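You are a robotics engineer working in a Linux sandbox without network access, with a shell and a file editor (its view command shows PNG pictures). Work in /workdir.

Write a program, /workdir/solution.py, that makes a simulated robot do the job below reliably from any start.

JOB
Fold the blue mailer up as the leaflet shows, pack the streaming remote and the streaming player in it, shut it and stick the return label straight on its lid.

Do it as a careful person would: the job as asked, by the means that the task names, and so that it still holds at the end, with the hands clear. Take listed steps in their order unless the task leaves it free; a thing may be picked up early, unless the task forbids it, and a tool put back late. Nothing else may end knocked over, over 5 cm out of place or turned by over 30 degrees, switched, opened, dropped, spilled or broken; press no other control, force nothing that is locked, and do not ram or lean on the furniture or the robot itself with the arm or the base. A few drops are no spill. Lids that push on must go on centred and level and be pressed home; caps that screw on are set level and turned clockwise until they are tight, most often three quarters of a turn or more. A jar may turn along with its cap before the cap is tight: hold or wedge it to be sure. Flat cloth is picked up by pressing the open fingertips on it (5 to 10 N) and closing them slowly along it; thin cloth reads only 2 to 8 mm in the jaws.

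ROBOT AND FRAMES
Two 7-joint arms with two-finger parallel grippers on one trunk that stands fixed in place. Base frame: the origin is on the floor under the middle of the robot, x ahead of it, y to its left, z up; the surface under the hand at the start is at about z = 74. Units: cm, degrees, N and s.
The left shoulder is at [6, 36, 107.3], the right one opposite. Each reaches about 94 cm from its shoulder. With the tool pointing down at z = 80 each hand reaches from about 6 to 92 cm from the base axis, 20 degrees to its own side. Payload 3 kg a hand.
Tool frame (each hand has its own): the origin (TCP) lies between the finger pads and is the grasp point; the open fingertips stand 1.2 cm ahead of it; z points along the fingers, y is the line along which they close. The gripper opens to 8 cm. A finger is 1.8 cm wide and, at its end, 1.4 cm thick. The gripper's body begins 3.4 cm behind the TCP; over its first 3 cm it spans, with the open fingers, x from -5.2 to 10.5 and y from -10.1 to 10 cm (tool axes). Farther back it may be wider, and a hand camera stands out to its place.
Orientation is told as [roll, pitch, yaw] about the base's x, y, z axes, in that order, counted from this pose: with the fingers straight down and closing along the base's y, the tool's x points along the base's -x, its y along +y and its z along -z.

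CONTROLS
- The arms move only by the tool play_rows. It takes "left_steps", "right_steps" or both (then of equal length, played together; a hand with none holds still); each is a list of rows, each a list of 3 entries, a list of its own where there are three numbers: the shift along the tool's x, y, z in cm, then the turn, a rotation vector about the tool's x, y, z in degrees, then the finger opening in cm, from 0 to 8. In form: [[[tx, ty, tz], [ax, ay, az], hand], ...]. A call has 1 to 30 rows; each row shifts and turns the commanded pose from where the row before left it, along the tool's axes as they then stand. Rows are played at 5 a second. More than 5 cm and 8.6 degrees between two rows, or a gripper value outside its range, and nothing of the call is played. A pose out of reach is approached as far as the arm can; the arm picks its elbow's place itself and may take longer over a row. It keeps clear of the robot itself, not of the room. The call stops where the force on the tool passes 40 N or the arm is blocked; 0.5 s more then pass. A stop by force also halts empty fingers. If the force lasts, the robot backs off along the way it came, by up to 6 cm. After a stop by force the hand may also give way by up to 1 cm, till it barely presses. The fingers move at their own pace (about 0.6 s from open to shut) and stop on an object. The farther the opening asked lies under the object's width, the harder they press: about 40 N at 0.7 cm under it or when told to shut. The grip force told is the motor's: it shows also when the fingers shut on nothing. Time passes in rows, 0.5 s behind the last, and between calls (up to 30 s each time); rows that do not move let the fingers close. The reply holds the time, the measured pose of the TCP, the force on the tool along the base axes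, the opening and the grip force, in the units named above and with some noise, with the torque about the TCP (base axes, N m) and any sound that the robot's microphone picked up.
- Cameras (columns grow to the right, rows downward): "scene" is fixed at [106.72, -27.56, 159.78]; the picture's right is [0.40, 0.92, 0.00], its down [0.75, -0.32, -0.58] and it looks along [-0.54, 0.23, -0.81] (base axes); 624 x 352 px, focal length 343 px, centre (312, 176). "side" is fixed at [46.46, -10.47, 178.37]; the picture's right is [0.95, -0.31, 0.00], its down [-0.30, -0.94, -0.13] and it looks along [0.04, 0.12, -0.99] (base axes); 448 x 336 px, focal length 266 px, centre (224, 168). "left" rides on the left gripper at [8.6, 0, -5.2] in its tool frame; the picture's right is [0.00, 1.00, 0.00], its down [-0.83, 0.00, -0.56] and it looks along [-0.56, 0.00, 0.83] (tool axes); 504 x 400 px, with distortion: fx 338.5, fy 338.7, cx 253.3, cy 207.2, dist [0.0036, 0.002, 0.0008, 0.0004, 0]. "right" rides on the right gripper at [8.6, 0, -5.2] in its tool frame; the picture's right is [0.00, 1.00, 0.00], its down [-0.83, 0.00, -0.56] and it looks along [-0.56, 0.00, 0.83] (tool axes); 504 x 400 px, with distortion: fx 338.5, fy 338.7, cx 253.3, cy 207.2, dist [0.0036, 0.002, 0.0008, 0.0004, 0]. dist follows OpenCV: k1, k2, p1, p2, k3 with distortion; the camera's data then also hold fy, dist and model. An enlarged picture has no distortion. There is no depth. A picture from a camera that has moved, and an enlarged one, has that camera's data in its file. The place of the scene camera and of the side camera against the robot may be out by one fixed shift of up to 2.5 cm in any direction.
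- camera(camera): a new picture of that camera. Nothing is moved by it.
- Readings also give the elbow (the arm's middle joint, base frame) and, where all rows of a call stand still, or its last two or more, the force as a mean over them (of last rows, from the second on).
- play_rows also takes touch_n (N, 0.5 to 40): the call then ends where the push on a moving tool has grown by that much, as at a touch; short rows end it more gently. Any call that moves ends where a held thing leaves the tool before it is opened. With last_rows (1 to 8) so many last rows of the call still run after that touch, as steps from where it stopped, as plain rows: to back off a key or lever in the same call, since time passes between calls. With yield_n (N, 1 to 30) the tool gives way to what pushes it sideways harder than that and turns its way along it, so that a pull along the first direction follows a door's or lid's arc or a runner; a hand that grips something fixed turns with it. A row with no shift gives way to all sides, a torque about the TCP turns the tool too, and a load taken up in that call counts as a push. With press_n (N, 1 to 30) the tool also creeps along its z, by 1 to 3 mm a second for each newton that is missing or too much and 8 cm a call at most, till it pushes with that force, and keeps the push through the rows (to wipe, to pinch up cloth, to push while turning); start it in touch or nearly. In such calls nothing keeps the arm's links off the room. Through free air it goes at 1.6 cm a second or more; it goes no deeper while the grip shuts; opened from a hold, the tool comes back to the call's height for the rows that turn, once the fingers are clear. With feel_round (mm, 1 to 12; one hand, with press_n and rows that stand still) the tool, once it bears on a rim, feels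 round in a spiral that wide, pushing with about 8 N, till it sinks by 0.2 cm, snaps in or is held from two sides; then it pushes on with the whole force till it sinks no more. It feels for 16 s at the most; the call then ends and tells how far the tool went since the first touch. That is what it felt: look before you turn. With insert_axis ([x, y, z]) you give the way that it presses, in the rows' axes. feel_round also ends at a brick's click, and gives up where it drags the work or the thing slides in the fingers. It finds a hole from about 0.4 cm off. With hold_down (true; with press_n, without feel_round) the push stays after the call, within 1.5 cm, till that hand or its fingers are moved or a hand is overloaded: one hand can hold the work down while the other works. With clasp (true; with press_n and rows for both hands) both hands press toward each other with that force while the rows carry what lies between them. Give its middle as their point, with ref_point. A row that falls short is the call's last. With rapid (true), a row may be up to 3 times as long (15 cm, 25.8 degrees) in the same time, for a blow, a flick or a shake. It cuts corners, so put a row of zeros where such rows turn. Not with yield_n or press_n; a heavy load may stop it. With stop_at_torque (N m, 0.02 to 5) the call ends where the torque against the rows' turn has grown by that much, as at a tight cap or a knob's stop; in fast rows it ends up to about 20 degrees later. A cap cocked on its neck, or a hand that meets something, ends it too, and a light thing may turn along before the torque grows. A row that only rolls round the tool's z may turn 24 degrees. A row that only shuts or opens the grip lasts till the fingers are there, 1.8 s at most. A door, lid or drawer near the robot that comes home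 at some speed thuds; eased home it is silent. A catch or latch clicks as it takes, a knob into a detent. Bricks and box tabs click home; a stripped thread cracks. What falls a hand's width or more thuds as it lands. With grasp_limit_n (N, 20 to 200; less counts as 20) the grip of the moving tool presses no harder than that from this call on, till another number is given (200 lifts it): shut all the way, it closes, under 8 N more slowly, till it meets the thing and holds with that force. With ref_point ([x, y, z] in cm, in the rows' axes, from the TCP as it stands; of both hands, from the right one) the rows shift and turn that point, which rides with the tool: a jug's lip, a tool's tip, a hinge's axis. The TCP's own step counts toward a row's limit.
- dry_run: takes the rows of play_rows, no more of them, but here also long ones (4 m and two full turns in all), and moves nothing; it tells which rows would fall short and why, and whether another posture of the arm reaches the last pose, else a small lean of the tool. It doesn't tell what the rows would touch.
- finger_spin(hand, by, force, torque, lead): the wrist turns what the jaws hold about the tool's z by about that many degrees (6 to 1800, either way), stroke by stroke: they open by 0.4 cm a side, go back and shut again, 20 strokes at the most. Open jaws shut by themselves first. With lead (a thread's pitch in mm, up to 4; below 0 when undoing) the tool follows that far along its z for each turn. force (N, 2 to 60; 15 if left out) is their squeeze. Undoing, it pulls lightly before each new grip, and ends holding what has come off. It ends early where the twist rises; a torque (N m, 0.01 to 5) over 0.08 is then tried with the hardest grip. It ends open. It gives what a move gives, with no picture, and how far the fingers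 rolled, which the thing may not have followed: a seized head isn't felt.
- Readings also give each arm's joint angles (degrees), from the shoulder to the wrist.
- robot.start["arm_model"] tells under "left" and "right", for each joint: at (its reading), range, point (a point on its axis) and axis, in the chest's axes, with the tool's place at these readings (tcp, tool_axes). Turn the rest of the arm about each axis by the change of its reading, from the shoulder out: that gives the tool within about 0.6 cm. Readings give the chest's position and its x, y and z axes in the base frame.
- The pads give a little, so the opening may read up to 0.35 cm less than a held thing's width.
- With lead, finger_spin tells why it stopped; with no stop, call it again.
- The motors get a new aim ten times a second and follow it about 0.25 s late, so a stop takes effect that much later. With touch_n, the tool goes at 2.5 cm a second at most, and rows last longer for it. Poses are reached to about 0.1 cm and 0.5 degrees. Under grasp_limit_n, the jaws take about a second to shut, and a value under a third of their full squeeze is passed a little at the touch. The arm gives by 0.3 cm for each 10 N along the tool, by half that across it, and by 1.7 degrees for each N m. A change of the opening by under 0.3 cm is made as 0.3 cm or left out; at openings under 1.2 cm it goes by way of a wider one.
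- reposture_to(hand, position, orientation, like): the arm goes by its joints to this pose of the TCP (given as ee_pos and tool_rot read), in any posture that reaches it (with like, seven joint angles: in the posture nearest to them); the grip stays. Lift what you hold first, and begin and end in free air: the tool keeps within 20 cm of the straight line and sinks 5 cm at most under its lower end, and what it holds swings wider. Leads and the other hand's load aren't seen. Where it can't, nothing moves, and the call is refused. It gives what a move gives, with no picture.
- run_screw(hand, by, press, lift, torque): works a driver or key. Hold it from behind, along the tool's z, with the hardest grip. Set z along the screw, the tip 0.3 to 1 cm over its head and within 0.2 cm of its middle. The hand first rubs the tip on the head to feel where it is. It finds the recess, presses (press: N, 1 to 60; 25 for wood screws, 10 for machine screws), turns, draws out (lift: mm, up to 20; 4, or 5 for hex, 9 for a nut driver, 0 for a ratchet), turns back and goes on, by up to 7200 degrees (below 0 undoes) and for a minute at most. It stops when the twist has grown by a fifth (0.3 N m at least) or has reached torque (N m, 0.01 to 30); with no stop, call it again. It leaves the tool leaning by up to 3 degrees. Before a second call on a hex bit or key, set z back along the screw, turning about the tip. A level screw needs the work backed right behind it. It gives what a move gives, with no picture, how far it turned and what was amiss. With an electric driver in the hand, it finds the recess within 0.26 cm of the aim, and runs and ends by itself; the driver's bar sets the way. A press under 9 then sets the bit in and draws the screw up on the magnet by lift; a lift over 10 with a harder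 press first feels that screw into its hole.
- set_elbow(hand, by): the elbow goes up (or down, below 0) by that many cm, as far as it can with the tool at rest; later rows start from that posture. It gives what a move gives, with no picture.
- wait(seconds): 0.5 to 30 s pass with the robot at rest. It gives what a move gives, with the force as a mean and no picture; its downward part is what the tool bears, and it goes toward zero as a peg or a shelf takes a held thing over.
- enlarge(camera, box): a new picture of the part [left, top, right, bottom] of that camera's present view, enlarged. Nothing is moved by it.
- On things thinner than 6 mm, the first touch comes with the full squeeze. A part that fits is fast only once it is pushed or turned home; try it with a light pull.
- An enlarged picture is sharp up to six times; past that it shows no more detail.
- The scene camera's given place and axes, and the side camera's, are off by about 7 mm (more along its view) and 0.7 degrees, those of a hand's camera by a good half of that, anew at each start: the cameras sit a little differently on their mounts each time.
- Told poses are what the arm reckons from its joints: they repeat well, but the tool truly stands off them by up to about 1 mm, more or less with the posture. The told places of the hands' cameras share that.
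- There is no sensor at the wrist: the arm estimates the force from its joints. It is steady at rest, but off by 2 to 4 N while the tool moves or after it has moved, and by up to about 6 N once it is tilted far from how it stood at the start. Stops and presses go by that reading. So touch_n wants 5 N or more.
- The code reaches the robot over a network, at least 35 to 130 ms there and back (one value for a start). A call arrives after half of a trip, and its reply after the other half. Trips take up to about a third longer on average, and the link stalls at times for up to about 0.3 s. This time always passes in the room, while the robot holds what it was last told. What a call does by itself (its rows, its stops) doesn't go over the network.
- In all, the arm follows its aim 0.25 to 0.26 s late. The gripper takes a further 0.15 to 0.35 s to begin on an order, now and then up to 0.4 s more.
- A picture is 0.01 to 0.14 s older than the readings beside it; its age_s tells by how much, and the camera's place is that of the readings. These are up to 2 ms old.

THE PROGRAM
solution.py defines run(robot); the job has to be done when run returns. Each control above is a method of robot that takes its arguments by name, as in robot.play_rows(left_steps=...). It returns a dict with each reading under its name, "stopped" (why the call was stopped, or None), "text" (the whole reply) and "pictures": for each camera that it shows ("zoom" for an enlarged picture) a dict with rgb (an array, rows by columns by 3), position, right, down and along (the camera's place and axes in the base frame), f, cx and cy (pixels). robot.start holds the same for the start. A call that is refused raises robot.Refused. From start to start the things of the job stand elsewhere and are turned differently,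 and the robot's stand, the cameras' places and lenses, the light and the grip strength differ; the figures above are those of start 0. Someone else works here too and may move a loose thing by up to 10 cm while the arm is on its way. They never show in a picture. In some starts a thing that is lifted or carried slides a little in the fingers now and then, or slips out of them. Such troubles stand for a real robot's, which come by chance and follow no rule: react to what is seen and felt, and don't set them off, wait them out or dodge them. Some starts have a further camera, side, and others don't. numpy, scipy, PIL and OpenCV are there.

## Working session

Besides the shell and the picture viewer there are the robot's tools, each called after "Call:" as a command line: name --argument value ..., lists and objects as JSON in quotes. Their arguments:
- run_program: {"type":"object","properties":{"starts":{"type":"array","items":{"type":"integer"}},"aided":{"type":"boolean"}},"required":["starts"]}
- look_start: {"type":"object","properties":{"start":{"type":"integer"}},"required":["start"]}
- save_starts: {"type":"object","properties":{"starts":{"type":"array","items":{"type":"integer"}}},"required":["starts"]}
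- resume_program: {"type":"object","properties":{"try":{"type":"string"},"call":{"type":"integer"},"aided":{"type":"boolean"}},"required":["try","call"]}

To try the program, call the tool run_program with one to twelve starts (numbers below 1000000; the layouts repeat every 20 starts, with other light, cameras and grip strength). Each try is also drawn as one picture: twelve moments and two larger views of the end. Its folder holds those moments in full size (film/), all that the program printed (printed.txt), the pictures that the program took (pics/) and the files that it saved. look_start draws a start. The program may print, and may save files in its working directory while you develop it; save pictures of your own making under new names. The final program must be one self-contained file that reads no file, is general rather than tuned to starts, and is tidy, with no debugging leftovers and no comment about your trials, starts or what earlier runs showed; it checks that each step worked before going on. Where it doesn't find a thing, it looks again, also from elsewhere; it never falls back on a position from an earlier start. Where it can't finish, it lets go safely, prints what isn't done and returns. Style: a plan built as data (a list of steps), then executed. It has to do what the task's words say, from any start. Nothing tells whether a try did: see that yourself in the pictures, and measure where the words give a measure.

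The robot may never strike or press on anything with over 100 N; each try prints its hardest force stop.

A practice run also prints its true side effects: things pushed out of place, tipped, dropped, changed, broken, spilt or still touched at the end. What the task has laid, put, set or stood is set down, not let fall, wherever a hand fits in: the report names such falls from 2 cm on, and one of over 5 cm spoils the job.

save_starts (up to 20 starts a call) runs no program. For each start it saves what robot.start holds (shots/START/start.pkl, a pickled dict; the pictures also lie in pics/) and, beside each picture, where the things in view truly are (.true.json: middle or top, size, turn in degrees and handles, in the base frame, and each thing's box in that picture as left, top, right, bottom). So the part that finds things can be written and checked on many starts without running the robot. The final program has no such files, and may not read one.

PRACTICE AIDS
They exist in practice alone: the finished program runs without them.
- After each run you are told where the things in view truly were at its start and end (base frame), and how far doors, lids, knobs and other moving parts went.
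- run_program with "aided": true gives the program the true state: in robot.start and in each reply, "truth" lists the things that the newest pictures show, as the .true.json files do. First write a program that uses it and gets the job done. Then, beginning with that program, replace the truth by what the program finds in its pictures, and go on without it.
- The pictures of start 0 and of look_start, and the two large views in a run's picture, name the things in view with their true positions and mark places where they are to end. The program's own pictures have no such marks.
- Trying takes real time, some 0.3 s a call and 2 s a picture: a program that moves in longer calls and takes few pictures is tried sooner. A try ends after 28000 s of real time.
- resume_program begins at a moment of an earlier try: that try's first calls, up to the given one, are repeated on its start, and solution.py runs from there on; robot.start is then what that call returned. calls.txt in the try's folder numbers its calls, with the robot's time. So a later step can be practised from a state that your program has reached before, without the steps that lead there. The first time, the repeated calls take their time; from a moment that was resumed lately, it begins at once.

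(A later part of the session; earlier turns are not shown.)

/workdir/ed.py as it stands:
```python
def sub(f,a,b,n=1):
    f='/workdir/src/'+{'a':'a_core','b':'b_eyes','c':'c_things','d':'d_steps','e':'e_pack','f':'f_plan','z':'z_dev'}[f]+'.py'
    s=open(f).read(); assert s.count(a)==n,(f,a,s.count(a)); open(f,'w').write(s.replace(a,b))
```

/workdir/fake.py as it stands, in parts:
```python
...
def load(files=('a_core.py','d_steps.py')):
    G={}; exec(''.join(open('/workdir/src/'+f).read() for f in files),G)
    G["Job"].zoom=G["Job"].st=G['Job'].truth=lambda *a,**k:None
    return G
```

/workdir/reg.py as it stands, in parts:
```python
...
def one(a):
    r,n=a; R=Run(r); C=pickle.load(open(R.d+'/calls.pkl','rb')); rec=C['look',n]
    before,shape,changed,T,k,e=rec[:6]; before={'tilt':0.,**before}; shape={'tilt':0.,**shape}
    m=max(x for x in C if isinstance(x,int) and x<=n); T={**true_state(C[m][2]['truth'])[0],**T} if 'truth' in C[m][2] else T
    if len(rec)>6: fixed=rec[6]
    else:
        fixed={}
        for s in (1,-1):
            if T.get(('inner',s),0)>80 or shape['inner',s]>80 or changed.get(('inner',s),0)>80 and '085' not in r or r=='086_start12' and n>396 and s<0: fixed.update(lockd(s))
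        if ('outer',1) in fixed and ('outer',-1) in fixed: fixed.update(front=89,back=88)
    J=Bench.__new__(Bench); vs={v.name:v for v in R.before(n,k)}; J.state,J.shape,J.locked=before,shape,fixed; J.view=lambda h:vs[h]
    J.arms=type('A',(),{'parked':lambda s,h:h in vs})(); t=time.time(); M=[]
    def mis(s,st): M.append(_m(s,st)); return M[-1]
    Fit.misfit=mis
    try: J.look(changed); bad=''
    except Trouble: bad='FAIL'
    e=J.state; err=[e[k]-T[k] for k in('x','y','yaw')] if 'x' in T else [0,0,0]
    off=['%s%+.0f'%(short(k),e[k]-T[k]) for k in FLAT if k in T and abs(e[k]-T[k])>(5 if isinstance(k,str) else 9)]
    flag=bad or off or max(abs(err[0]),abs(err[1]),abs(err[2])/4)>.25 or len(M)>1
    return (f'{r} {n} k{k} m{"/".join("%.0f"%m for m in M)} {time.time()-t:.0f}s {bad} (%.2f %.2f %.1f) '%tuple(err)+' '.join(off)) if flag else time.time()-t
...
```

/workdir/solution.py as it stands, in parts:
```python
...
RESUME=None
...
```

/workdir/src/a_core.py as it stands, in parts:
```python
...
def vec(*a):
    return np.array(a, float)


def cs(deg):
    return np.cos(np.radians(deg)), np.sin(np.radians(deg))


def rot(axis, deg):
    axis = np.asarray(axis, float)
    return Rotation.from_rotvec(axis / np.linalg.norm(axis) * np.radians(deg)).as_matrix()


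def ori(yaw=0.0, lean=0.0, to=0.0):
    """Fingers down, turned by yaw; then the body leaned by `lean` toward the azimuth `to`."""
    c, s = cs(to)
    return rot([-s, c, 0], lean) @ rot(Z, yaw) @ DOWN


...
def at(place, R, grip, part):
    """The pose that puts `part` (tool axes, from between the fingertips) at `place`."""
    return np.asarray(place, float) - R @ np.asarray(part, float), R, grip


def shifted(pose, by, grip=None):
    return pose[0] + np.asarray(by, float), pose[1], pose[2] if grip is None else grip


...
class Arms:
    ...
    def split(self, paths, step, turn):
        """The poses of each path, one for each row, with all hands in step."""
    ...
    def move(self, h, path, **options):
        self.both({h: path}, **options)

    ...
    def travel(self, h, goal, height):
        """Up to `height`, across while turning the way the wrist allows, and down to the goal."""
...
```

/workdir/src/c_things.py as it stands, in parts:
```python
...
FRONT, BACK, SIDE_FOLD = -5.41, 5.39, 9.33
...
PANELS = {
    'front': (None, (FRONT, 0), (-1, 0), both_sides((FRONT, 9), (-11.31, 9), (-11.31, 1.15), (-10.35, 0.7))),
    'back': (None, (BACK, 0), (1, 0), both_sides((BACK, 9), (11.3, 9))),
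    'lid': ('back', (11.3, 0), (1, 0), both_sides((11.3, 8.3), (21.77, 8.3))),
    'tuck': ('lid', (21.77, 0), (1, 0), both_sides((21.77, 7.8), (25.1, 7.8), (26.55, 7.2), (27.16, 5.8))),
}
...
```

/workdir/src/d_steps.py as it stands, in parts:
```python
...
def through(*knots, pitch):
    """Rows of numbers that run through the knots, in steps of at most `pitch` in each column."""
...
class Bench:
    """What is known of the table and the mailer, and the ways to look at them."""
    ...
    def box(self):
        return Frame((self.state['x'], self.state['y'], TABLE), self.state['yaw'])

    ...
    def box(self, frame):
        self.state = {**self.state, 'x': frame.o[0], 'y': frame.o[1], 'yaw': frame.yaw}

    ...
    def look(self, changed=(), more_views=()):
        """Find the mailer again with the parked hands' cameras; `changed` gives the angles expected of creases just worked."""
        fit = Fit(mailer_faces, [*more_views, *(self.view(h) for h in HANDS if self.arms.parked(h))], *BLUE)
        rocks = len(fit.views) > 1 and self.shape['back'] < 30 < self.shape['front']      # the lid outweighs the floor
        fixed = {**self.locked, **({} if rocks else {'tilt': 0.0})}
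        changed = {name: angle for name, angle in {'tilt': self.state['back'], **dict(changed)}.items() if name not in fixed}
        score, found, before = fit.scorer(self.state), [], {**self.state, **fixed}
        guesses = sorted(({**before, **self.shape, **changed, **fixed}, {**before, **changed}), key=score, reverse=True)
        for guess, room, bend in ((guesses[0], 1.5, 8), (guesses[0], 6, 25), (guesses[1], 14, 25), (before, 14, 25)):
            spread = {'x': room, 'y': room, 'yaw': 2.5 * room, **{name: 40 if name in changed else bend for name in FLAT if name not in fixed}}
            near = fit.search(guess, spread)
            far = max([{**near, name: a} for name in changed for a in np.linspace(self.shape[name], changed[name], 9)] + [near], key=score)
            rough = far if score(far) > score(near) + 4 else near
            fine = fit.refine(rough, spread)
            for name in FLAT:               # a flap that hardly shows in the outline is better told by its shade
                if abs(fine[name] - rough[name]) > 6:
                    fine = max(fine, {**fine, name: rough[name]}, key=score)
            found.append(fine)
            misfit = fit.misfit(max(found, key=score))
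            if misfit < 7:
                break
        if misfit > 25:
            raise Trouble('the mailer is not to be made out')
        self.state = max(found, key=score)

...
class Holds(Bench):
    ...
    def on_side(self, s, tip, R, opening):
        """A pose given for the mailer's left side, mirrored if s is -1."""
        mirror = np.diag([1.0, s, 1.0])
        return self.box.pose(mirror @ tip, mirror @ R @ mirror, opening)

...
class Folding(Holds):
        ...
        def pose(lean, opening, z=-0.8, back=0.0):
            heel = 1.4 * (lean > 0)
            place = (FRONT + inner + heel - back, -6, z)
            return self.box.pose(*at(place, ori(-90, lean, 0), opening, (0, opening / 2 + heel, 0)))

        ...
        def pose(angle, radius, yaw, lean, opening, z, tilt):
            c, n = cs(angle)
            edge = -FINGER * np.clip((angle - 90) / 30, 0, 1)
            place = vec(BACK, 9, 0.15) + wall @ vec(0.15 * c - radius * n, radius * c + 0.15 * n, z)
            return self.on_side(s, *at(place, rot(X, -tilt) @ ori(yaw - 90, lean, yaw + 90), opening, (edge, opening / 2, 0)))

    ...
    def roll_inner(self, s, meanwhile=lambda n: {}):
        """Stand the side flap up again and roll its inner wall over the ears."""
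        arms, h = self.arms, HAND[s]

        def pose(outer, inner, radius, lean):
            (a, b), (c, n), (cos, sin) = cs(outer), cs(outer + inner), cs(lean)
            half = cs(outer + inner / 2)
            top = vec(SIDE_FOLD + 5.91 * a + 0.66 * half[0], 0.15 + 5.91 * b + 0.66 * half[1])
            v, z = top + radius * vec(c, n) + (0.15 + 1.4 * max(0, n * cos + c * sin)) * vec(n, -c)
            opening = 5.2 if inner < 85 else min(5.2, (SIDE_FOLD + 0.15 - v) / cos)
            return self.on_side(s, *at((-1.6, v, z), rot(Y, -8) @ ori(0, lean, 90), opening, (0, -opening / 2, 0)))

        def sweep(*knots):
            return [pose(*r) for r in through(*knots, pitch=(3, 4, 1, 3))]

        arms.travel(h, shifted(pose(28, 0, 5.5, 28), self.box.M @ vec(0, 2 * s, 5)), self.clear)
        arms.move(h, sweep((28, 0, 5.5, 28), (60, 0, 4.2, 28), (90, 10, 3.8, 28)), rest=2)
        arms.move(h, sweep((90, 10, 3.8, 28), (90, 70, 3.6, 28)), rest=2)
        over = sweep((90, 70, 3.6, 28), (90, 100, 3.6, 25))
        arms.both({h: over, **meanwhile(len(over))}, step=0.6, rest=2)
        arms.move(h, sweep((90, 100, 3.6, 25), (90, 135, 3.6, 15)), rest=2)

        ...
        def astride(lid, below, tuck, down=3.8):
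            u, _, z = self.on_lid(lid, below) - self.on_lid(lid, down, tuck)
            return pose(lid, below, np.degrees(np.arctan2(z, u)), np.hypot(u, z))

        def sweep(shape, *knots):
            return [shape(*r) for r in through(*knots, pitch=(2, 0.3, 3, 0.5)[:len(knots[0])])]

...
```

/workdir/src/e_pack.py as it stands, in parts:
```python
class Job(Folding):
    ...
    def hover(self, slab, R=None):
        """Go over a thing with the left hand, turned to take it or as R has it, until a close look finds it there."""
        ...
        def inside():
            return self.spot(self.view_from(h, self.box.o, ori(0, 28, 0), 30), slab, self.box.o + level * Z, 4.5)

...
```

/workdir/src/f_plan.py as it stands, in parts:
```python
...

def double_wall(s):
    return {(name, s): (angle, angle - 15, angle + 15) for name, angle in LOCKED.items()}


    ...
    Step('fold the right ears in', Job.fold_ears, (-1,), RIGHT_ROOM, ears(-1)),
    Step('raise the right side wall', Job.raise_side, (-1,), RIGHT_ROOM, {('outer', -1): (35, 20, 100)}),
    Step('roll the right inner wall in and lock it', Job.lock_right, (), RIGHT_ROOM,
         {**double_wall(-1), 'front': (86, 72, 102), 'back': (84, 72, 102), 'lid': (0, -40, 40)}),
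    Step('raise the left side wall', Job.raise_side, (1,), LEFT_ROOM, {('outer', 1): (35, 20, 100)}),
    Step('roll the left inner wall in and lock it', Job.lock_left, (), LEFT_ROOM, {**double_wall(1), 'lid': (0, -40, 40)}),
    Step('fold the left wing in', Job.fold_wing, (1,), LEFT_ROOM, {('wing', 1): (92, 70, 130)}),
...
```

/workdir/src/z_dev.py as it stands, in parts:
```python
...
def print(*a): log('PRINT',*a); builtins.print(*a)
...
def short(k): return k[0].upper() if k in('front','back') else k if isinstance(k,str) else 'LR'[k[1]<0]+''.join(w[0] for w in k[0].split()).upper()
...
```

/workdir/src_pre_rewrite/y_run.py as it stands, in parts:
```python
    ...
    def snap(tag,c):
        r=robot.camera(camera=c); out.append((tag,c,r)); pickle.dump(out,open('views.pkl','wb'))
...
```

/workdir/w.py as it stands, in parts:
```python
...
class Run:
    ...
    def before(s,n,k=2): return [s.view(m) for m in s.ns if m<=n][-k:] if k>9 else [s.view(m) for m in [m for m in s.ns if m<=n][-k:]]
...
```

```bash
cd /workdir && cat > t2.py <<'E'
from ed import sub
sub('e',"""        arms, h, place = self.arms, 'left', self.hover(slab)
        pose""","""        arms, h, place = self.arms, 'left', self.hover(slab)
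        self.place[slab] = None
        pose""")
sub('e',"""        if stopped or not held:
            self.place[slab] = None
""","""        if stopped or not held:
""")
sub('e',"""        self.place[slab] = None
        if not inside():""","""        if not inside():""")
E
python3 t2.py; grep -n "look@" runs/095_start29/log.txt | cut -c1-200 | head -40; ./lo 095_start29 10 230 | head -70
```

```text
3:  look@28 m0/0 (47.16 -4.16 16.2)  | err (-0.04 0.04 0.2) 
9:  look@48 m0 (47.14 -4.15 16.2)  | err (-0.06 0.05 0.2) 
14:  look@64 m0 (47.14 -4.16 16.2)  | err (-0.06 0.04 0.2) 
16:  look@77 m0 (42.99 -3.42 4.9) RT=4 | err (-0.11 -0.02 -0.1) RT+4 
17:  look@90 m0 (42.16 -3.48 1.4) LT=4 RT=5 | err (-0.04 0.02 0.4) RT+5 
18:  look@106 m0 (42.55 -3.53 1.7) F=61 | err (-0.05 -0.03 0.7) 
20:  look@110 m0 (37.52 -3.74 -8.4)  | err (-0.08 -0.08 0.3) 
21:  look@112 m0 (36.47 -3.79 -9.2)  | err (-0.09 -0.09 0.3) 
22:  look@122 m0 (36.17 -3.79 -9.7) B=13 lid=5 | err (-0.06 -0.10 0.5) 
23:  look@124 m0 (37.64 -3.78 -9.3) F=52 B=11 lid=4 | err (-0.06 -0.08 0.5) 
24:  look@129 m0 (38.58 -3.88 -8.9) B=10 lid=5 | err (-0.04 -0.10 0.3) F+6 
25:  look@131 m0 (39.03 -3.87 -8.9) B=10 lid=5 | err (-0.07 -0.09 0.3) 
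26:  look@136 m0 (39.18 -3.90 -9.0) B=10 lid=5 | err (-0.06 -0.10 0.6) 
27:  look@142 m0 (39.18 -3.81 -9.1) tilt11 B=11 lid=4 | err (-0.22 -0.01 -0.1) tilt11
29:  look@147 m0 (39.18 -3.88 -9.0) F=52 B=10 lid=4 | err (-0.10 -0.05 0.2) 
30:  look@163 m0 (39.12 -3.87 -9.1) B=71 lid=7 LO=-4 LT=6 | err (-0.08 -0.07 -0.1) 
32:  look@176 m0 (53.86 0.37 1.1) B=65 LT=5 | err (-0.04 0.07 0.1) LT+5 
35:  look@195 m0 (54.50 0.46 2.5) F=86 B=65 LFE=-17 RFE=-17 | err (-0.00 0.06 0.5) 
37:  look@222 m0 (54.47 0.48 3.0) B=59 LT=4 LFE=73 LBE=86 | err (-0.03 0.08 0.0) 
39:  look@235 m0 (55.01 6.76 0.5) B=58 LT=4 | err (-0.09 0.06 0.5) 
40:  look@262 m0 (55.02 6.81 1.2) F=86 B=55 LO=-4 LT=5 LFE=71 RFE=76 RBE=92 | err (-0.08 0.01 0.2) LO-5 LT+5 
42:  look@285 m17/18/18/18 (54.92 6.96 1.3) B=56 tuck=-10 LT=5 LFE=69 RO=48 RT=-7 RFE=84 RBE=92 | err (-0.18 0.16 0.3) tuck-11 LT+5 LFE-5 
45:  look@344 m0 (52.32 6.80 1.6) F=83 B=66 lid=23 LFE=70 RO=52 RT=47 RI=56 RFE=98 RBE=86 | err (-0.08 -0.00 0.6) RT+11 
47:  look@357 m0 (55.00 6.80 0.5) F=83 lid=23 LFE=70 RO=50 RT=41 RI=51 RFE=97 | err (-0.10 0.10 0.5) LFE-4 RT+6 
52:  look@385 m0 (53.94 8.92 8.3) F=83 B=72 lid=25 LFE=71 RO=39 RT=42 RI=62 RFE=84 RBE=74 | err (-0.06 0.12 0.3) 
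54:  look@398 m0 (55.08 6.80 0.5) F=83 B=70 lid=24 LT=4 LFE=72 RO=45 RT=39 RI=60 RFE=86 RBE=78 | err (-0.02 0.10 0.5) 
59:  look@426 m0 (55.33 7.75 3.2) F=82 B=72 lid=25 LFE=69 RO=42 RT=7 RI=93 RFE=84 RBE=77 | err (-0.07 0.05 0.2) LFE-4 
62:  look@436 m0 (55.33 7.76 3.2) F=83 B=71 lid=26 LFE=69 RO=42 RT=6 RI=95 RFE=85 RBE=73 | err (-0.07 0.06 0.2) lid+4 LFE-5 
== 10 roll the right inner wall in and lock it @285 t649 real1250
   [pinch:777 @286] l:[17.5  7.2 19.6] F[ 2 -1  0] g8.00 | (55.11 6.78 1.3) B=58
   [pinch:778 @287] l:[15.1  5.4 16.8] F[ 2 -1  0] g8.00 | (55.10 6.79 1.2) F=86 B=58
   [pinch:779 @288] l:[15.3  5.4 16.7] F[ 2 -1  0] g1.20 | (55.10 6.79 1.2) tilt2 F=86 B=58
   [pinch:780 @289] l:[15.3  5.4 16.7] F[ 2 -2  0] g0.29 | (53.83 6.57 1.9) tilt5 F=86 B=58 lid=3
   [roll_inner:1041 @290] r:[ -1.4 -24.8   8.5] F[ 2 -1  2] g5.21 | (53.91 6.55 1.7) tilt5 B=58 lid=3 RO=42 RFE=81
   [roll_inner:1042 @291] r:[ -1.4 -12.2   9.6] F[ 1 -2  0] g5.19 | (53.61 6.88 1.1) tilt7 F=84 B=59 lid=3 RO=90 RT=9 RI=7 RFE=90 RBE=90
   [roll_inner:1043 @292] r:[-1.5 -7.9  7. ] F[-1 -2  4] g5.21 | (53.43 8.98 -1.9) tilt8 F=83 B=60 lid=3 RO=92 RT=55 RI=10 RFE=101 RBE=98
   [roll_inner:1045 @293] l:[ 3.   5.6 19.6] F[3 7 6] g0.29 r:[-1.4 -7.4  5.6] F[ 0 -6  7] g4.79 | (52.61 8.06 1.7) tilt3 F=83 B=68 lid=30 tuck=7 RO=92 RT=66 RI=23 RFE=109 RBE=106
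   [roll_inner:1045 @294] l:[ 0.4  5.6 18.8] F[1 7 4] g0.29 r:[-1.5 -7.4  5.3] F[ 0 -3  8] g4.81 | (52.40 7.80 3.1) tilt3 F=83 B=68 lid=41 tuck=8 RO=92 RT=64 RI=32 RFE=111 RBE=106
   [roll_inner:1046 @295] r:[-1.5 -7.6  3.7] F[0 1 7] g3.46 | (52.40 7.40 3.1) tilt2 F=83 lid=41 tuck=7 RO=89 RT=45 RI=92 RFE=89 RBE=90
   [lock_right:1082 @296] l:[ 5.7  5.3 19.5] F[ 2 -1 -1] g0.29 | (52.60 7.31 2.0) tilt2 F=83 lid=20 tuck=4 RO=88 RT=44 RI=93 RFE=89 RBE=89
   [latch:1056 @297] r:[-1.5 -7.9  2.7] F[ 0  6 12] g3.50 | (52.71 6.83 1.7) tilt1 F=83 lid=20 RO=89 RT=37 RI=108 RFE=89 RBE=89
   [latch:1059 @298] r:[-1.5 -7.9  2.7] F[ 0  7 12] g3.48 | (52.70 6.81 2.0) tilt1 F=83 lid=20 RO=89 RT=35 RI=110 RFE=89 RBE=89
   [latch:1059 @299] r:[-1.5 -8.   2.8] F[-1  7 14] g3.31 | (52.63 6.76 2.4) tilt1 F=83 lid=20 RO=89 RT=34 RI=111 RFE=89 RBE=89
   [latch:1059 @300] r:[-1.5 -8.1  2.9] F[ 0  7 15] g3.15 | (52.61 6.78 2.9) tilt1 F=83 B=68 lid=19 tuck=4 RO=89 RT=34 RI=111 RFE=89 RBE=89
   [latch:1059 @301] r:[-1.5 -8.1  3. ] F[ 1  5 15] g3.10 | (52.60 6.80 3.1) tilt1 F=83 B=68 lid=19 tuck=4 RO=89 RT=33 RI=111 RFE=89 RBE=89
   [latch:1059 @302] r:[-1.5 -8.2  3.1] F[ 0  0 20] g2.98 | (52.70 6.76 2.5) tilt1 F=83 B=68 lid=20 RO=89 RT=35 RI=110 RFE=89 RBE=89
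   [latch:1059 @303] r:[-1.4 -8.1  3.2] F[-2 -1 23] g3.02 | (52.81 6.81 2.3) tilt1 F=83 B=68 lid=20 RO=89 RT=35 RI=110 RFE=89 RBE=89
   [latch:1059 @304] r:[-1.3 -8.   3.2] F[ 0  2 21] g3.06 | (52.80 6.88 2.5) tilt2 F=83 B=68 lid=20 RO=89 RT=34 RI=111 RFE=89 RBE=89
   [latch:1059 @305] r:[-1.4 -8.1  3.2] F[ 0  4 22] g2.96 | (52.70 6.90 3.1) tilt2 F=83 B=68 lid=19 tuck=4 RO=89 RT=33 RI=111 RFE=89 RBE=89
   [latch:1059 @306] r:[-1.3 -8.2  3.2] F[-2  1 24] g2.89 | (52.80 6.86 2.5) tilt1 F=83 B=68 lid=20 RO=89 RT=34 RI=111 RFE=89 RBE=89
   [latch:1059 @307] r:[-1.3 -8.2  3.2] F[-3 -1 25] g2.91 | (52.91 6.88 2.3) tilt1 F=83 B=68 lid=20 RO=89 RT=35 RI=111 RFE=89 RBE=89
   [latch:1059 @308] r:[-1.3 -8.1  3.3] F[ 1  4 25] g2.96 | (52.81 6.93 2.8) tilt2 F=83 B=68 lid=20 RO=89 RT=34 RI=111 RFE=89 RBE=89
   [latch:1059 @309] r:[-1.3 -8.2  3.4] F[ 3  4 22] g2.87 | (52.80 6.90 3.1) tilt2 F=83 B=68 lid=20 RO=89 RT=33 RI=111 RFE=89 RBE=89
   [latch:1059 @310] r:[-1.3 -8.1  3.3] F[ 1  0 23] g2.83 | (52.88 6.91 2.4) tilt1 F=83 B=68 lid=20 RO=89 RT=34 RI=111 RFE=89 RBE=89
   [latch:1059 @311] r:[-1.3 -8.1  3.3] F[-2 -3 25] g2.89 | (52.91 6.91 2.3) tilt1 F=83 B=68 lid=20 RO=89 RT=35 RI=111 RFE=89 RBE=89
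   [latch:1059 @312] r:[-1.3 -8.1  3.4] F[ 1  2 25] g2.94 | (52.90 6.93 2.5) tilt2 F=83 B=68 lid=20 RO=89 RT=33 RI=111 RFE=89 RBE=89
   [latch:1059 @313] r:[-1.3 -8.1  3.4] F[ 2  6 24] g2.87 | (52.81 6.93 2.8) tilt2 F=83 B=68 lid=20 RO=89 RT=33 RI=111 RFE=89 RBE=89
   [latch:1059 @314] r:[-1.3 -8.1  3.4] F[ 2  1 27] g2.79 | (52.81 6.93 2.8) tilt1 F=83 B=68 lid=20 RO=89 RT=34 RI=111 RFE=89 RBE=89
   [latch:1059 @315] r:[-1.3 -8.1  3.4] F[ 1  0 28] g2.87 | (52.91 6.91 2.3) tilt1 F=83 B=68 lid=20 RO=89 RT=35 RI=111 RFE=89 RBE=89
   [latch:1059 @316] r:[-1.3 -8.1  3.4] F[ 1  3 27] g2.91 | (52.90 6.96 2.5) tilt2 F=83 B=68 lid=20 RO=89 RT=34 RI=111 RFE=89 RBE=89
   [latch:1059 @317] r:[-1.3 -8.1  3.3] F[ 3  6 23] g2.87 | (52.81 6.98 2.9) tilt2 F=83 B=68 lid=20 RO=89 RT=33 RI=111 RFE=89 RBE=89
   [latch:1059 @318] r:[-1.3 -8.1  3.4] F[ 0  3 25] g2.83 | (52.90 6.93 2.5) tilt1 F=83 B=68 lid=20 RO=89 RT=34 RI=111 RFE=89 RBE=89
   [latch:1059 @319] r:[-1.3 -8.1  3.3] F[ 0 -1 24] g2.89 | (52.91 6.91 2.3) tilt1 F=83 B=68 lid=20 RO=89 RT=35 RI=111 RFE=89 RBE=89
   [latch:1059 @320] r:[-1.3 -8.   3.3] F[ 0  4 25] g2.94 | (52.90 6.96 2.5) tilt2 F=83 B=68 lid=20 RO=89 RT=34 RI=111 RFE=89 RBE=89
   [latch:1059 @321] r:[-1.3 -8.1  3.4] F[ 2  6 23] g2.87 | (52.81 6.98 2.9) tilt2 F=83 B=68 lid=20 RO=89 RT=33 RI=111 RFE=89 RBE=89
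   [latch:1059 @322] r:[-1.3 -8.1  3.4] F[ 1  2 25] g2.85 | (52.90 6.93 2.5) tilt1 F=83 B=68 lid=20 RO=89 RT=34 RI=111 RFE=89 RBE=89
   [latch:1059 @323] r:[-1.2 -8.1  3.3] F[ 2 -1 26] g2.87 | (52.91 6.91 2.3) tilt1 F=83 B=68 lid=20 RO=89 RT=35 RI=111 RFE=89 RBE=89
   [latch:1059 @324] r:[-1.2 -8.   3.4] F[ 3  2 27] g2.94 | (52.90 6.98 2.5) tilt2 F=83 B=68 lid=20 RO=89 RT=34 RI=111 RFE=89 RBE=89
   [latch:1059 @325] r:[-1.3 -8.1  3.4] F[ 4  4 24] g2.87 | (52.81 6.98 2.9) tilt2 F=83 B=68 lid=20 RO=89 RT=33 RI=111 RFE=89 RBE=89
   [latch:1059 @326] r:[-1.3 -8.1  3.4] F[ 1  3 28] g2.83 | (52.90 6.96 2.5) tilt1 F=83 B=68 lid=20 RO=89 RT=34 RI=111 RFE=89 RBE=89
PRINT roll the right inner wall in and lock it: the tabs have not clicked home
   [let_go:1392 @327] l:[ 5.6  7.5 24. ] F[1 0 0] g2.79 | (52.91 6.91 2.3) F=83 B=68 lid=21 RO=89 RT=33 RI=112 RFE=89 RBE=89
   [let_go:1392 @328] r:[-2.3 -8.9  7. ] F[1 0 0] g5.38 | (52.41 6.81 1.1) F=83 B=68 lid=20 RO=53 RT=36 RI=67 RFE=81
   [park:200 @329] l:[ 5.6  7.5 27.9] F[ 2  0 -1] g2.79 | (52.41 6.81 1.1) F=83 B=68 lid=20 RO=52 RT=36 RI=67 RFE=81
   [park:200 @332] r:[-2.1 -8.7 26.4] F[1 0 0] g5.38 | (52.41 6.81 1.1) F=83 B=68 lid=20 RO=52 RT=36 RI=67 RFE=81
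  look@344 m0 (52.32 6.80 1.6) F=83 B=66 lid=23 LFE=70 RO=52 RT=47 RI=56 RFE=98 RBE=86 | err (-0.08 -0.00 0.6) RT+11 
== 10 roll the right inner wall in and lock it @344 t781 real1504
   [pinch:777 @345] l:[-6.5  3.1  8.4] F[ 1 -1  0] g5.00 | (52.40 6.80 1.2) F=83 B=68 lid=20 RO=52 RI=67 RFE=81
   [pinch:778 @346] l:[-5.8  3.1  3.9] F[ 0 -1  0] g5.00 | (52.40 6.80 1.2) F=83 B=68 lid=20 RO=52 RI=67 RFE=81
   [pinch:779 @347] l:[-5.8  3.2  3.9] F[ 1 -1  0] g1.20 | (52.40 6.80 1.2) F=83 B=68 lid=20 RO=52 RI=67 RFE=81
   [pinch:780 @348] l:[-5.8  3.2  3.9] F[ 1 -1  0] g0.29 | (52.38 6.84 1.5) F=83 B=68 lid=20 RO=52 RI=66 RFE=81
   [pinch_front:796 @349] l:[-5.8  3.2  4. ] F[ 1 -1  0] g0.29 | (52.40 6.84 1.3) F=83 B=68 lid=20 RO=50 RI=66 RFE=80
   [slide:845 @350] l:[-3.1  3.1  3.9] F[ 2  0 -1] g0.29 | (55.10 6.68 -0.0) F=83 lid=20 RO=49 RI=66 RFE=80
   [unpinch:786 @351] l:[-5.9  3.1  3.9] F[ 2  0 -1] g5.00 | (55.10 6.68 -0.0) F=83 lid=20 RO=49 RI=66 RFE=80
   [unpinch:787 @352] l:[-6.5  3.1  8.9] F[ 1 -1 -2] g5.00 | (55.11 6.69 0.0) F=83 lid=20 RI=66 RFE=80
   [park:200 @353] l:[-6.5  3.1 27.8] F[ 2  0 -1] g5.00 | (55.11 6.70 0.0) F=83 lid=20 RT=36 RI=66 RFE=80
  look@357 m0 (55.00 6.80 0.5) F=83 lid=23 LFE=70 RO=50 RT=41 RI=51 RFE=97 | err (-0.10 0.10 0.5) LFE-4 RT+6 
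   [pinch:777 @358] l:[ 8.4  7.1 22.6] F[ 1  1 -1] g8.00 | (55.11 6.69 0.0) F=83 lid=20 RI=66
   [pinch:778 @359] l:[ 8.2  5.4 19. ] F[1 0 0] g8.00 | (55.11 6.69 0.0) F=83 lid=20 RI=66
   [pinch:779 @360] l:[ 8.3  5.4 18.9] F[ 1  1 -1] g1.20 | (55.11 6.69 0.0) F=83 lid=20 RI=66
   [pinch:780 @361] l:[ 8.3  5.4 18.9] F[ 1  1 -1] g0.29 | (55.20 6.64 0.6) F=83 lid=20 RI=66
   [roll_inner:1041 @362] r:[ -1.4 -25.    8.3] F[2 0 1] g5.17 | (55.40 6.62 0.7) B=68 lid=20 RO=49 RT=36 RI=66 RFE=80
   [roll_inner:1042 @363] r:[ -1.4 -12.1   9.5] F[ 0 -2  1] g5.17 | (55.41 6.58 0.6) F=83 B=68 lid=21 RO=49 RT=36 RI=66 RFE=80
   [roll_inner:1043 @364] r:[-1.3 -8.2  7.5] F[-2 -7 18] g5.15 | (55.51 6.68 0.6) F=83 B=68 lid=21 RO=50 RT=55 RI=60 RFE=80
  STOP@365 roll_inner:1045 stopped in row 19 (right hand): the force on the tool passed its limit at 40 N (the readings are from after th
   [roll_inner:1045 @365] l:[ 0.7  5.5 19.1] F[3 3 1] g0.29 r:[-1.1 -8.3  6.7] F[-1 -3  4] g4.65 | (54.96 8.28 3.5) tilt5 F=82 B=75 lid=40 RO=41 RT=46 RI=71 RBE=70
  STOP@366 roll_inner:1045 stopped in row 8 (right hand): the force on the tool passed its limit at 43 N (the readings are from after the
   [roll_inner:1045 @366] l:[ 0.5  5.6 19. ] F[5 2 0] g0.29 r:[-1.1 -8.2  6.7] F[-2 -1  7] g4.64 | (55.10 8.30 3.1) tilt4 F=82 B=79 lid=37 RO=41 RT=48 RI=70 RBE=73
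```

```bash
cd /workdir && cat > t1.py <<'E'
from w import *
from collections import defaultdict
D=defaultdict(lambda: defaultdict(list))
for r in (24,25,31,33,35,39):
    R=Run(f'095_start{r}'); C=pickle.load(open(R.d+'/calls.pkl','rb'))
    for k in range(4,19):
        n=R.snap[k]['n']; T=C['look',n][3]; E=C['look',n][5]; sh=R.snap[k]['job']['shape']
        for name in PANELS:
            if sh[name]==0 and name in T: D[k][short(name)].append((T[name],E[name]))
for k in D: print(k,' '.join('%s[%.0f,%.0f|%.0f,%.0f]'%(n,*np.percentile(np.array(v)[:,0],(0,100)),*np.percentile(np.array(v)[:,1],(0,100))) for n,v in D[k].items() if np.abs(v).max()>2.4))
E
python3 t1.py
```

```text
4 LT[-0,0|1,3] LI[0,0|-2,3] RI[0,0|0,3]
5 RI[0,0|-3,1]
6 tuck[1,1|-3,4] LT[-0,-0|2,4] LO[0,0|-4,-4]
7 tuck[1,1|-4,2] LT[-0,0|1,3] LI[0,0|0,3] RT[0,0|-1,6] RI[0,0|-2,3] LO[0,0|-3,-3]
8 LT[-0,0|1,3] LI[0,1|1,3] RT[0,0|-2,6] RI[0,0|-2,4]
9 tuck[1,1|-4,2] LO[0,1|-3,-0] LT[-0,0|2,5] LI[0,0|1,4] RI[1,1|-5,-5]
10 tuck[1,1|-6,1] LT[0,0|1,5] LI[0,0|1,3] RI[1,1|-6,-0]
11 lid[-3,-1|-1,3] LO[0,0|-3,-2] LT[0,0|2,6] LI[0,0|1,4]
12 LT[3,25|-3,4] LI[1,1|-6,5]
13 
14 tuck[-1,-1|-9,2]
15 lid[-2,-2|-3,-3] tuck[-1,-1|0,2]
```

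```bash
cd /workdir && cat > t2.py <<'E'
from ed import sub
sub('d','''        fixed = {**self.locked, **({} if rocks else {'tilt': 0.0})}
''','''        unworked = {name: 0.0 for name in PANELS if self.state[name] == 0 and name not in changed}
        fixed = {**unworked, **self.locked, **({} if rocks else {'tilt': 0.0})}
''')
sub('d','''        arms.travel(h, shifted(pose(28, 0, 5.5, 28), self.box.M @ vec(0, 2 * s, 5)), self.clear)
        arms.move(h, sweep((28, 0, 5.5, 28), (60, 0, 4.2, 28), (90, 10, 3.8, 28)), rest=2)
        arms.move(h, sweep((90, 10, 3.8, 28), (90, 70, 3.6, 28)), rest=2)
        over = sweep((90, 70, 3.6, 28), (90, 100, 3.6, 25))
''','''        def astride(outer):
            c, n = cs(outer)
            place = -1.6, SIDE_FOLD + 4.5 * c + 0.15 * n, 0.15 + 4.5 * n - 0.15 * c
            return self.on_side(s, *at(place, rot(Y, -8) @ ori(0, 38, 90), 8.0, (0, 4, 0)))

        if self.state['top', s] + self.state['inner', s] > 45:          # curled already: the outer finger stands it up
            rise = [astride(a) for a, in through((max(self.state['outer', s] - 15, 22),), (90,), pitch=3)]
            arms.travel(h, shifted(rise[0], -7 * rise[0][1][:, 2]), self.clear)
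            arms.move(h, rise, step=1.0, rest=2)
            over = arms.split({h: pose(90, 100, 3.6, 25)}, 0.3, 2.0)[h]
        else:
            arms.travel(h, shifted(pose(28, 0, 5.5, 28), self.box.M @ vec(0, 2 * s, 5)), self.clear)
            arms.move(h, sweep((28, 0, 5.5, 28), (60, 0, 4.2, 28), (90, 10, 3.8, 28)), rest=2)
            arms.move(h, sweep((90, 10, 3.8, 28), (90, 70, 3.6, 28)), rest=2)
            over = sweep((90, 70, 3.6, 28), (90, 100, 3.6, 25))
''')
sub('f',"""def double_wall(s):""","""def side_flap(s):
    return {('outer', s): (35, 20, 100), ('inner', s): (2, -40, 180)}


def double_wall(s):""")
sub('f',"{('outer', -1): (35, 20, 100)}","side_flap(-1)")
sub('f',"{('outer', 1): (35, 20, 100)}","side_flap(1)")
sub('f',"'back': (84, 72, 102), 'lid': (0, -40, 40)}","'back': (84, 72, 102), 'lid': (-2, -40, 40)}")
sub('f',"{**double_wall(1), 'lid': (0, -40, 40)}","{**double_wall(1), 'lid': (-2, -40, 40)}")
s=open('mk').read()
s=s.replace("""r,k=o['from'].split(':'); d,=glob.glob(f'/workdir/runs/{r}*'); S=pickle.load(open(d+'/snap.pkl','rb'))[int(k)]; S['job'].setdefault('end',60); res=""","""r,k=o['from'].split(':'); k,_,n=k.partition('@'); d,=glob.glob(f'/workdir/runs/{r}*'); S=pickle.load(open(d+'/snap.pkl','rb'))[int(k)]; S['job'].setdefault('end',60)
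        if n:
            C=pickle.load(open(d+'/calls.pkl','rb')); S['n']=n=int(n); S['job']['state']=C['look',n][5]; S['job']['locked']=C['look',n][6]; S['reply']={a:b for a,b in C[max(m for m in C if isinstance(m,int) and m<=n)][2].items() if a!='truth'}
        res=""")
open('mk','w').write(s)
s=open('reg.py').read()
s=s.replace("    J=Bench.__new__","""    if int(r[:3])<96:
        for name in PANELS:
            if shape[name]==0 and not(name in('back','lid') and before['back']>6): before[name]=0.0
        for s in (1,-1):
            if changed.get(('outer',s))==35: changed['inner',s]=2
    J=Bench.__new__""")
open('reg.py','w').write(s)
E
python3 t2.py; nproc; time OMP_NUM_THREADS=1 python3 reg.py 095_start29 095_start25 095_start39 095_start33
```

```text
2
095_start29 110 k1 m0 0s  (-0.08 -0.05 0.3) F+6
095_start29 195 k2 m8/0 2s  (-0.00 0.06 0.5) 
095_start29 344 k4 m0 1s  (-0.16 0.06 0.7) lid+5 RT+53
095_start29 357 k2 m47/44/45/45 4s FAIL (-0.10 0.00 0.0) RT-36
095_start29 398 k2 m48/47/47/47 3s FAIL (-0.10 0.00 0.0) RT-36
095_start29 426 k4 m0 1s  (-0.10 0.05 0.5) lid+6
095_start29 436 k4 m0 1s  (-0.12 0.07 0.4) lid+6
095_start25 119 k2 m0 1s  (-0.26 0.13 -0.2) 
095_start25 172 k2 m10/3 1s  (0.01 -0.01 0.3) 
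095_start25 303 k2 m0 1s  (-0.09 0.08 -0.1) F+7
095_start25 336 k2 m1 1s  (-0.02 0.02 0.0) LO+13 LT-25 LFE-10
095_start25 412 k2 m0 1s  (0.04 0.02 0.4) LT-11 LI+12
095_start25 436 k2 m0 1s  (0.05 0.01 -0.1) LT-11 LI+12
095_start25 457 k2 m0 1s  (0.13 -0.06 -0.1) LT-11 LI+12
095_start25 478 k2 m0 1s  (0.01 0.09 -0.3) LT-11 LI+12
095_start25 496 k2 m0 1s  (0.11 -0.11 -0.3) LT-11 LI+12
095_start25 516 k2 m0 1s  (-0.06 -0.00 -0.2) LT-11 LI+12
095_start25 524 k2 m0 1s  (-0.00 -0.00 0.0) LT-11 LI+12
095_start25 554 k2 m0 1s  (-0.01 -0.04 -0.1) lid+6 LT-11 LI+12
095_start25 583 k2 m0 1s  (0.08 -0.10 0.1) LT-11 LI+12
095_start25 589 k2 m0 1s  (-0.04 0.04 0.3) lid+7 LT-11 LI+12
095_start39 175 k2 m7/7/7/7 3s  (-0.12 0.06 0.1) LFE+13 RFE+14
095_start39 275 k2 m0 1s  (-0.22 0.05 -0.0) RI-9
095_start39 305 k2 m0 1s  (-0.14 -0.00 -0.1) F+6
095_start39 338 k2 m0 1s  (0.02 -0.07 -0.2) LT-17 LI+12
095_start39 414 k2 m0 1s  (0.02 0.12 0.3) RW+11
095_start39 459 k2 m1 1s  (0.07 -0.02 1.1) 
110 fine, mean time 0.5
real	0m49.527s
user	1m35.969s
sys	0m0.927s
```

```bash
cd /workdir && cat > mk <<'E'
#!/usr/bin/env python3
"mk [final] [last=N] [loud=a,b] [from=RUNDIR:STEP[@CALL],...] [exp=e.py]"
import sys,glob,pickle,base64,py_compile
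o=dict(a.split('=') for a in sys.argv[1:] if '=' in a)
s=''.join(open(f).read() for f in sorted(glob.glob('/workdir/src/[a-f]_*.py')))
if 'final' not in sys.argv:
    res=[]
    for item in filter(None,o.get('from','').split(',')):
        r,k=item.split(':'); k,_,n=k.partition('@'); d,=glob.glob(f'/workdir/runs/{r}*'); S=pickle.load(open(d+'/snap.pkl','rb'))[int(k)]; S['job'].setdefault('end',60)
        if n:
            C=pickle.load(open(d+'/calls.pkl','rb')); S['n']=n=int(n); S['job']['state']=C['look',n][5]; S['job']['locked']=C['look',n][6]; S['reply']={a:b for a,b in C[max(m for m in C if isinstance(m,int) and m<=n)][2].items() if a!='truth'}
        res.append((int(k),S)); print('resume',d.split('/')[-1],'call',S['n'],'t',S['reply']['t'])
    res=res and base64.b64encode(pickle.dumps(res)).decode()
    s+=open('/workdir/src/z_dev.py').read()+(open(o['exp']).read() if 'exp' in o else '')+f"RESUME={res!r}\nLAST={o.get('last',99)}\nLOUD=[{o.get('loud','')}]\n"
open('/workdir/solution.py','w').write(s); py_compile.compile('/workdir/solution.py',doraise=True)
E
python3 - <<'E'
from ed import sub
sub('z',"first,S=pickle.loads(base64.b64decode(RESUME));","first,S=min(pickle.loads(base64.b64decode(RESUME)),key=lambda r:abs(r[1]['reply']['t']-robot.start['t']));")
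E
./mk from=095_start35:21,095_start29:10@344
```

```text
resume 095_start35 call 534 t 1253.0
resume 095_start29 call 344 t 781.0
```

Call:
resume_program --try "095_start35" --call 534 --aided true

```text
start 35: the program ran to its end; ended at 1394 s after 67 calls; force stops 1, the hardest at 40 N; side effects: none; picture: runs/096_start35/film.png
truly, at the start (base frame, cm): blue mailer middle [55.8, -1.7, 74.1], turned -49.0 degrees; streaming remote middle [53.1, 38.0, 74.8], turned -94.0 degrees; blue mailer inside top [56.1, -1.4, 74.3], turned -49.0 degrees; streaming player middle [66.1, 33.1, 74.8], turned -21.0 degrees; return label middle [57.3, -29.0, 81.5], turned -105.0 degrees; blue mailer right front ear middle [57.0, -15.7, 74.1], turned to -0.0 degrees (shut 90.0, open 0.0); blue mailer right outer wall middle [63.8, -11.0, 74.1], turned to -0.0 degrees (shut 90.0, open 0.0); blue mailer right wall top middle [65.9, -13.5, 74.1], turned to 0.0 degrees (shut 90.0, open 0.0); blue mailer left lid wing middle [61.6, 17.0, 74.1], turned to 0.0 degrees (shut 90.0, open 0.0); blue mailer front wall middle [49.5, -7.1, 74.1], turned to 0.0 degrees (shut 90.0, open 0.0); label feeder middle [61.2, -30.1, 77.7], turned -105.0 degrees; blue mailer right inner wall middle [68.0, -15.9, 74.1], turned to 0.0 degrees (shut 90.0, open 0.0); blue mailer left back ear middle [54.6, 12.3, 74.1], turned to 0.0 degrees (shut 90.0, open 0.0); blue mailer right back ear middle [69.4, -4.9, 74.1], turned to 0.0 degrees (shut 90.0, open 0.0); blue mailer left inner wall middle [43.5, 12.6, 74.1], turned to 0.0 degrees (shut 90.0, open 0.0); blue mailer left wall top middle [45.6, 10.1, 74.1], turned to 0.0 degrees (shut 90.0, open 0.0)
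truly, at the end (base frame, cm): blue mailer middle [55.7, 10.1, 74.1], turned -90.0 degrees; streaming remote middle [55.5, 10.2, 75.1], turned -179.0 degrees; blue mailer inside top [56.1, 10.1, 74.3], turned -90.0 degrees; streaming player middle [55.7, 10.3, 76.7], turned 1.0 degrees; return label middle [55.6, 8.1, 80.0], turned -89.0 degrees; blue mailer left wall top middle [55.7, 19.1, 80.1], turned to 88.2 degrees (shut 90.0, open 0.0); label feeder middle [61.2, -30.1, 77.7], turned -105.0 degrees; blue mailer left front ear middle [52.6, 19.1, 77.0], turned to 89.5 degrees (shut 90.0, open 0.0); blue mailer left outer wall middle [55.7, 19.5, 77.1], turned to 89.5 degrees (shut 90.0, open 0.0); blue mailer left lid wing middle [55.8, 18.3, 77.7], turned to 90.9 degrees (shut 90.0, open 0.0); blue mailer left inner wall middle [55.7, 18.8, 77.2], turned to 91.1 degrees (shut 90.0, open 0.0); blue mailer left back ear middle [58.7, 19.1, 76.9], turned to 89.5 degrees (shut 90.0, open 0.0); blue mailer lid middle [55.7, 10.1, 79.8], turned to 91.5 degrees (shut 90.0, open 0.0); blue mailer front wall middle [50.2, 10.1, 77.1], turned to 89.4 degrees (shut 90.0, open 0.0); blue mailer tuck flap middle [50.5, 10.1, 77.0], turned to 88.1 degrees (shut 90.0, open 0.0); network plug middle [71.6, -43.8, 74.6], turned 90.0 degrees
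truly, parts that move: blue mailer right front ear turns from 90 (shut) to 0 (open) degrees: -0 at the start, -36.4 to 145.3 on the way, 89.5 at the end; blue mailer right outer wall turns from 90 (shut) to 0 (open) degrees: -0 at the start, -0 to 93.9 on the way, 89.5 at the end; blue mailer right wall top turns from 90 (shut) to 0 (open) degrees: 0 at the start, 0 to 96.9 on the way, 92.2 at the end; blue mailer left lid wing turns from 90 (shut) to 0 (open) degrees: 0 at the start, 0 to 172 on the way, 90.9 at the end; blue mailer front wall turns from 90 (shut) to 0 (open) degrees: 0 at the start, 0 to 152.7 on the way, 89.4 at the end; blue mailer right inner wall turns from 90 (shut) to 0 (open) degrees: 0 at the start, 0 to 112.3 on the way, 87.1 at the end; blue mailer left back ear turns from 90 (shut) to 0 (open) degrees: 0 at the start, -5.3 to 163.2 on the way, 89.5 at the end; blue mailer right back ear turns from 90 (shut) to 0 (open) degrees: 0 at the start, -1.2 to 169.3 on the way, 89.5 at the end
The mailer is folded, packed, shut and labelled.
```

Call:
resume_program --try "095_start29" --call 344 --aided true

```text
start 29: the program ran to its end; ended at 1083 s after 136 calls; force stops 0; side effects: none; picture: runs/097_start29/film.png
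truly, at the start (base frame, cm): blue mailer middle [47.2, -4.2, 74.1], turned -74.0 degrees; streaming remote middle [53.3, 32.3, 74.8], turned -76.0 degrees; blue mailer inside top [47.6, -4.1, 74.3], turned -74.0 degrees; streaming player middle [66.3, 29.8, 74.8], turned 176.0 degrees; return label middle [52.6, -38.7, 81.5], turned -112.0 degrees; blue mailer right outer wall middle [50.5, -16.0, 74.1], turned to -0.0 degrees (shut 90.0, open 0.0); blue mailer right wall top middle [51.4, -19.2, 74.1], turned to 0.0 degrees (shut 90.0, open 0.0); blue mailer right back ear middle [58.2, -12.9, 74.1], turned to 0.0 degrees (shut 90.0, open 0.0); blue mailer right inner wall middle [52.3, -22.3, 74.1], turned to 0.0 degrees (shut 90.0, open 0.0); blue mailer right front ear middle [42.4, -17.4, 74.1], turned to -0.0 degrees (shut 90.0, open 0.0); blue mailer right lid wing middle [66.0, -9.6, 74.1], turned to 0.0 degrees (shut 90.0, open 0.0); blue mailer left lid wing middle [60.3, 10.3, 74.1], turned to 0.0 degrees (shut 90.0, open 0.0); blue mailer back wall middle [55.2, -1.9, 74.1], turned to -0.0 degrees (shut 90.0, open 0.0); blue mailer left inner wall middle [42.0, 13.9, 74.1], turned to 0.0 degrees (shut 90.0, open 0.0); blue mailer left back ear middle [52.0, 9.0, 74.1], turned to 0.0 degrees (shut 90.0, open 0.0); blue mailer left wall top middle [42.9, 10.8, 74.1], turned to 0.0 degrees (shut 90.0, open 0.0)
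truly, at the end (base frame, cm): blue mailer middle [41.2, 1.8, 79.3], turned -64.0 degrees; streaming remote middle [42.7, 52.8, 74.8], turned 0.0 degrees; blue mailer inside top [41.4, 2.0, 79.0], turned -64.0 degrees; streaming player middle [54.3, 44.1, 74.8], turned 176.0 degrees; return label middle [52.6, -38.7, 81.5], turned -112.0 degrees; label feeder middle [56.4, -40.3, 77.7], turned -112.0 degrees; blue mailer left front ear middle [38.6, 11.4, 83.8], turned to 73.4 degrees (shut 90.0, open 0.0); blue mailer left inner wall middle [33.2, 18.9, 79.4], turned to 0.3 degrees (shut 90.0, open 0.0); blue mailer left lid wing middle [48.2, 16.7, 75.5], turned to 1.2 degrees (shut 90.0, open 0.0); blue mailer left wall top middle [34.5, 15.9, 79.3], turned to 0.4 degrees (shut 90.0, open 0.0); blue mailer right front ear middle [46.9, -5.9, 83.7], turned to 79.3 degrees (shut 90.0, open 0.0); blue mailer right wall top middle [51.0, -7.7, 80.9], turned to 39.9 degrees (shut 90.0, open 0.0); blue mailer left outer wall middle [35.9, 13.0, 79.3], turned to 0.9 degrees (shut 90.0, open 0.0); blue mailer right outer wall middle [48.0, -7.2, 80.0], turned to 52.8 degrees (shut 90.0, open 0.0); blue mailer front wall middle [41.9, 2.2, 85.8], turned to 80.1 degrees (shut 90.0, open 0.0); blue mailer left back ear middle [41.3, 12.0, 76.5], turned to 86.5 degrees (shut 90.0, open 0.0)
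truly, parts that move: blue mailer right outer wall turns from 90 (shut) to 0 (open) degrees: -0 at the start, -0 to 93.4 on the way, 52.8 at the end; blue mailer right wall top turns from 90 (shut) to 0 (open) degrees: 0 at the start, 0 to 73.9 on the way, 39.9 at the end; blue mailer right back ear turns from 90 (shut) to 0 (open) degrees: 0 at the start, -1.2 to 167.5 on the way, 84 at the end; blue mailer right inner wall turns from 90 (shut) to 0 (open) degrees: 0 at the start, 0 to 122.3 on the way, 71 at the end; blue mailer right front ear turns from 90 (shut) to 0 (open) degrees: -0 at the start, -36.7 to 149.2 on the way, 79.3 at the end; blue mailer right lid wing turns from 90 (shut) to 0 (open) degrees: 0 at the start, -4.1 to 0 on the way, -1.5 at the end; blue mailer left lid wing turns from 90 (shut) to 0 (open) degrees: 0 at the start, 0 to 1.2 on the way, 1.2 at the end; blue mailer back wall turns from 90 (shut) to 0 (open) degrees: -0 at the start, -0.5 to 138.4 on the way, 71.2 at the end
roll the right inner wall in and lock it: the tabs have not clicked home
roll the right inner wall in and lock it: the mailer is not to be made out
roll the right inner wall in and lock it: the card is not between the fingers
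roll the right inner wall in and lock it: the mailer is not to be made out
roll the right inner wall in and lock it: the card is not between the fingers
roll the right inner wall in and lock it: the mailer is not to be made out
roll the right inner wall in and lock it: the card is not between the fingers
roll the right inner wall in and lock it: the mailer is not to be made out
Not done: roll the right inner wall in and lock it; raise the left side wall; roll the left inner wall in and lock it; fold the left wing in; fold the right wing in; fold the tuck flap in; pack the remote; pack the player; bring the lid over; tuck the lid in; press the lid home; lay the label on the lid; press the label on; have the label straight and wholly on the lid
```

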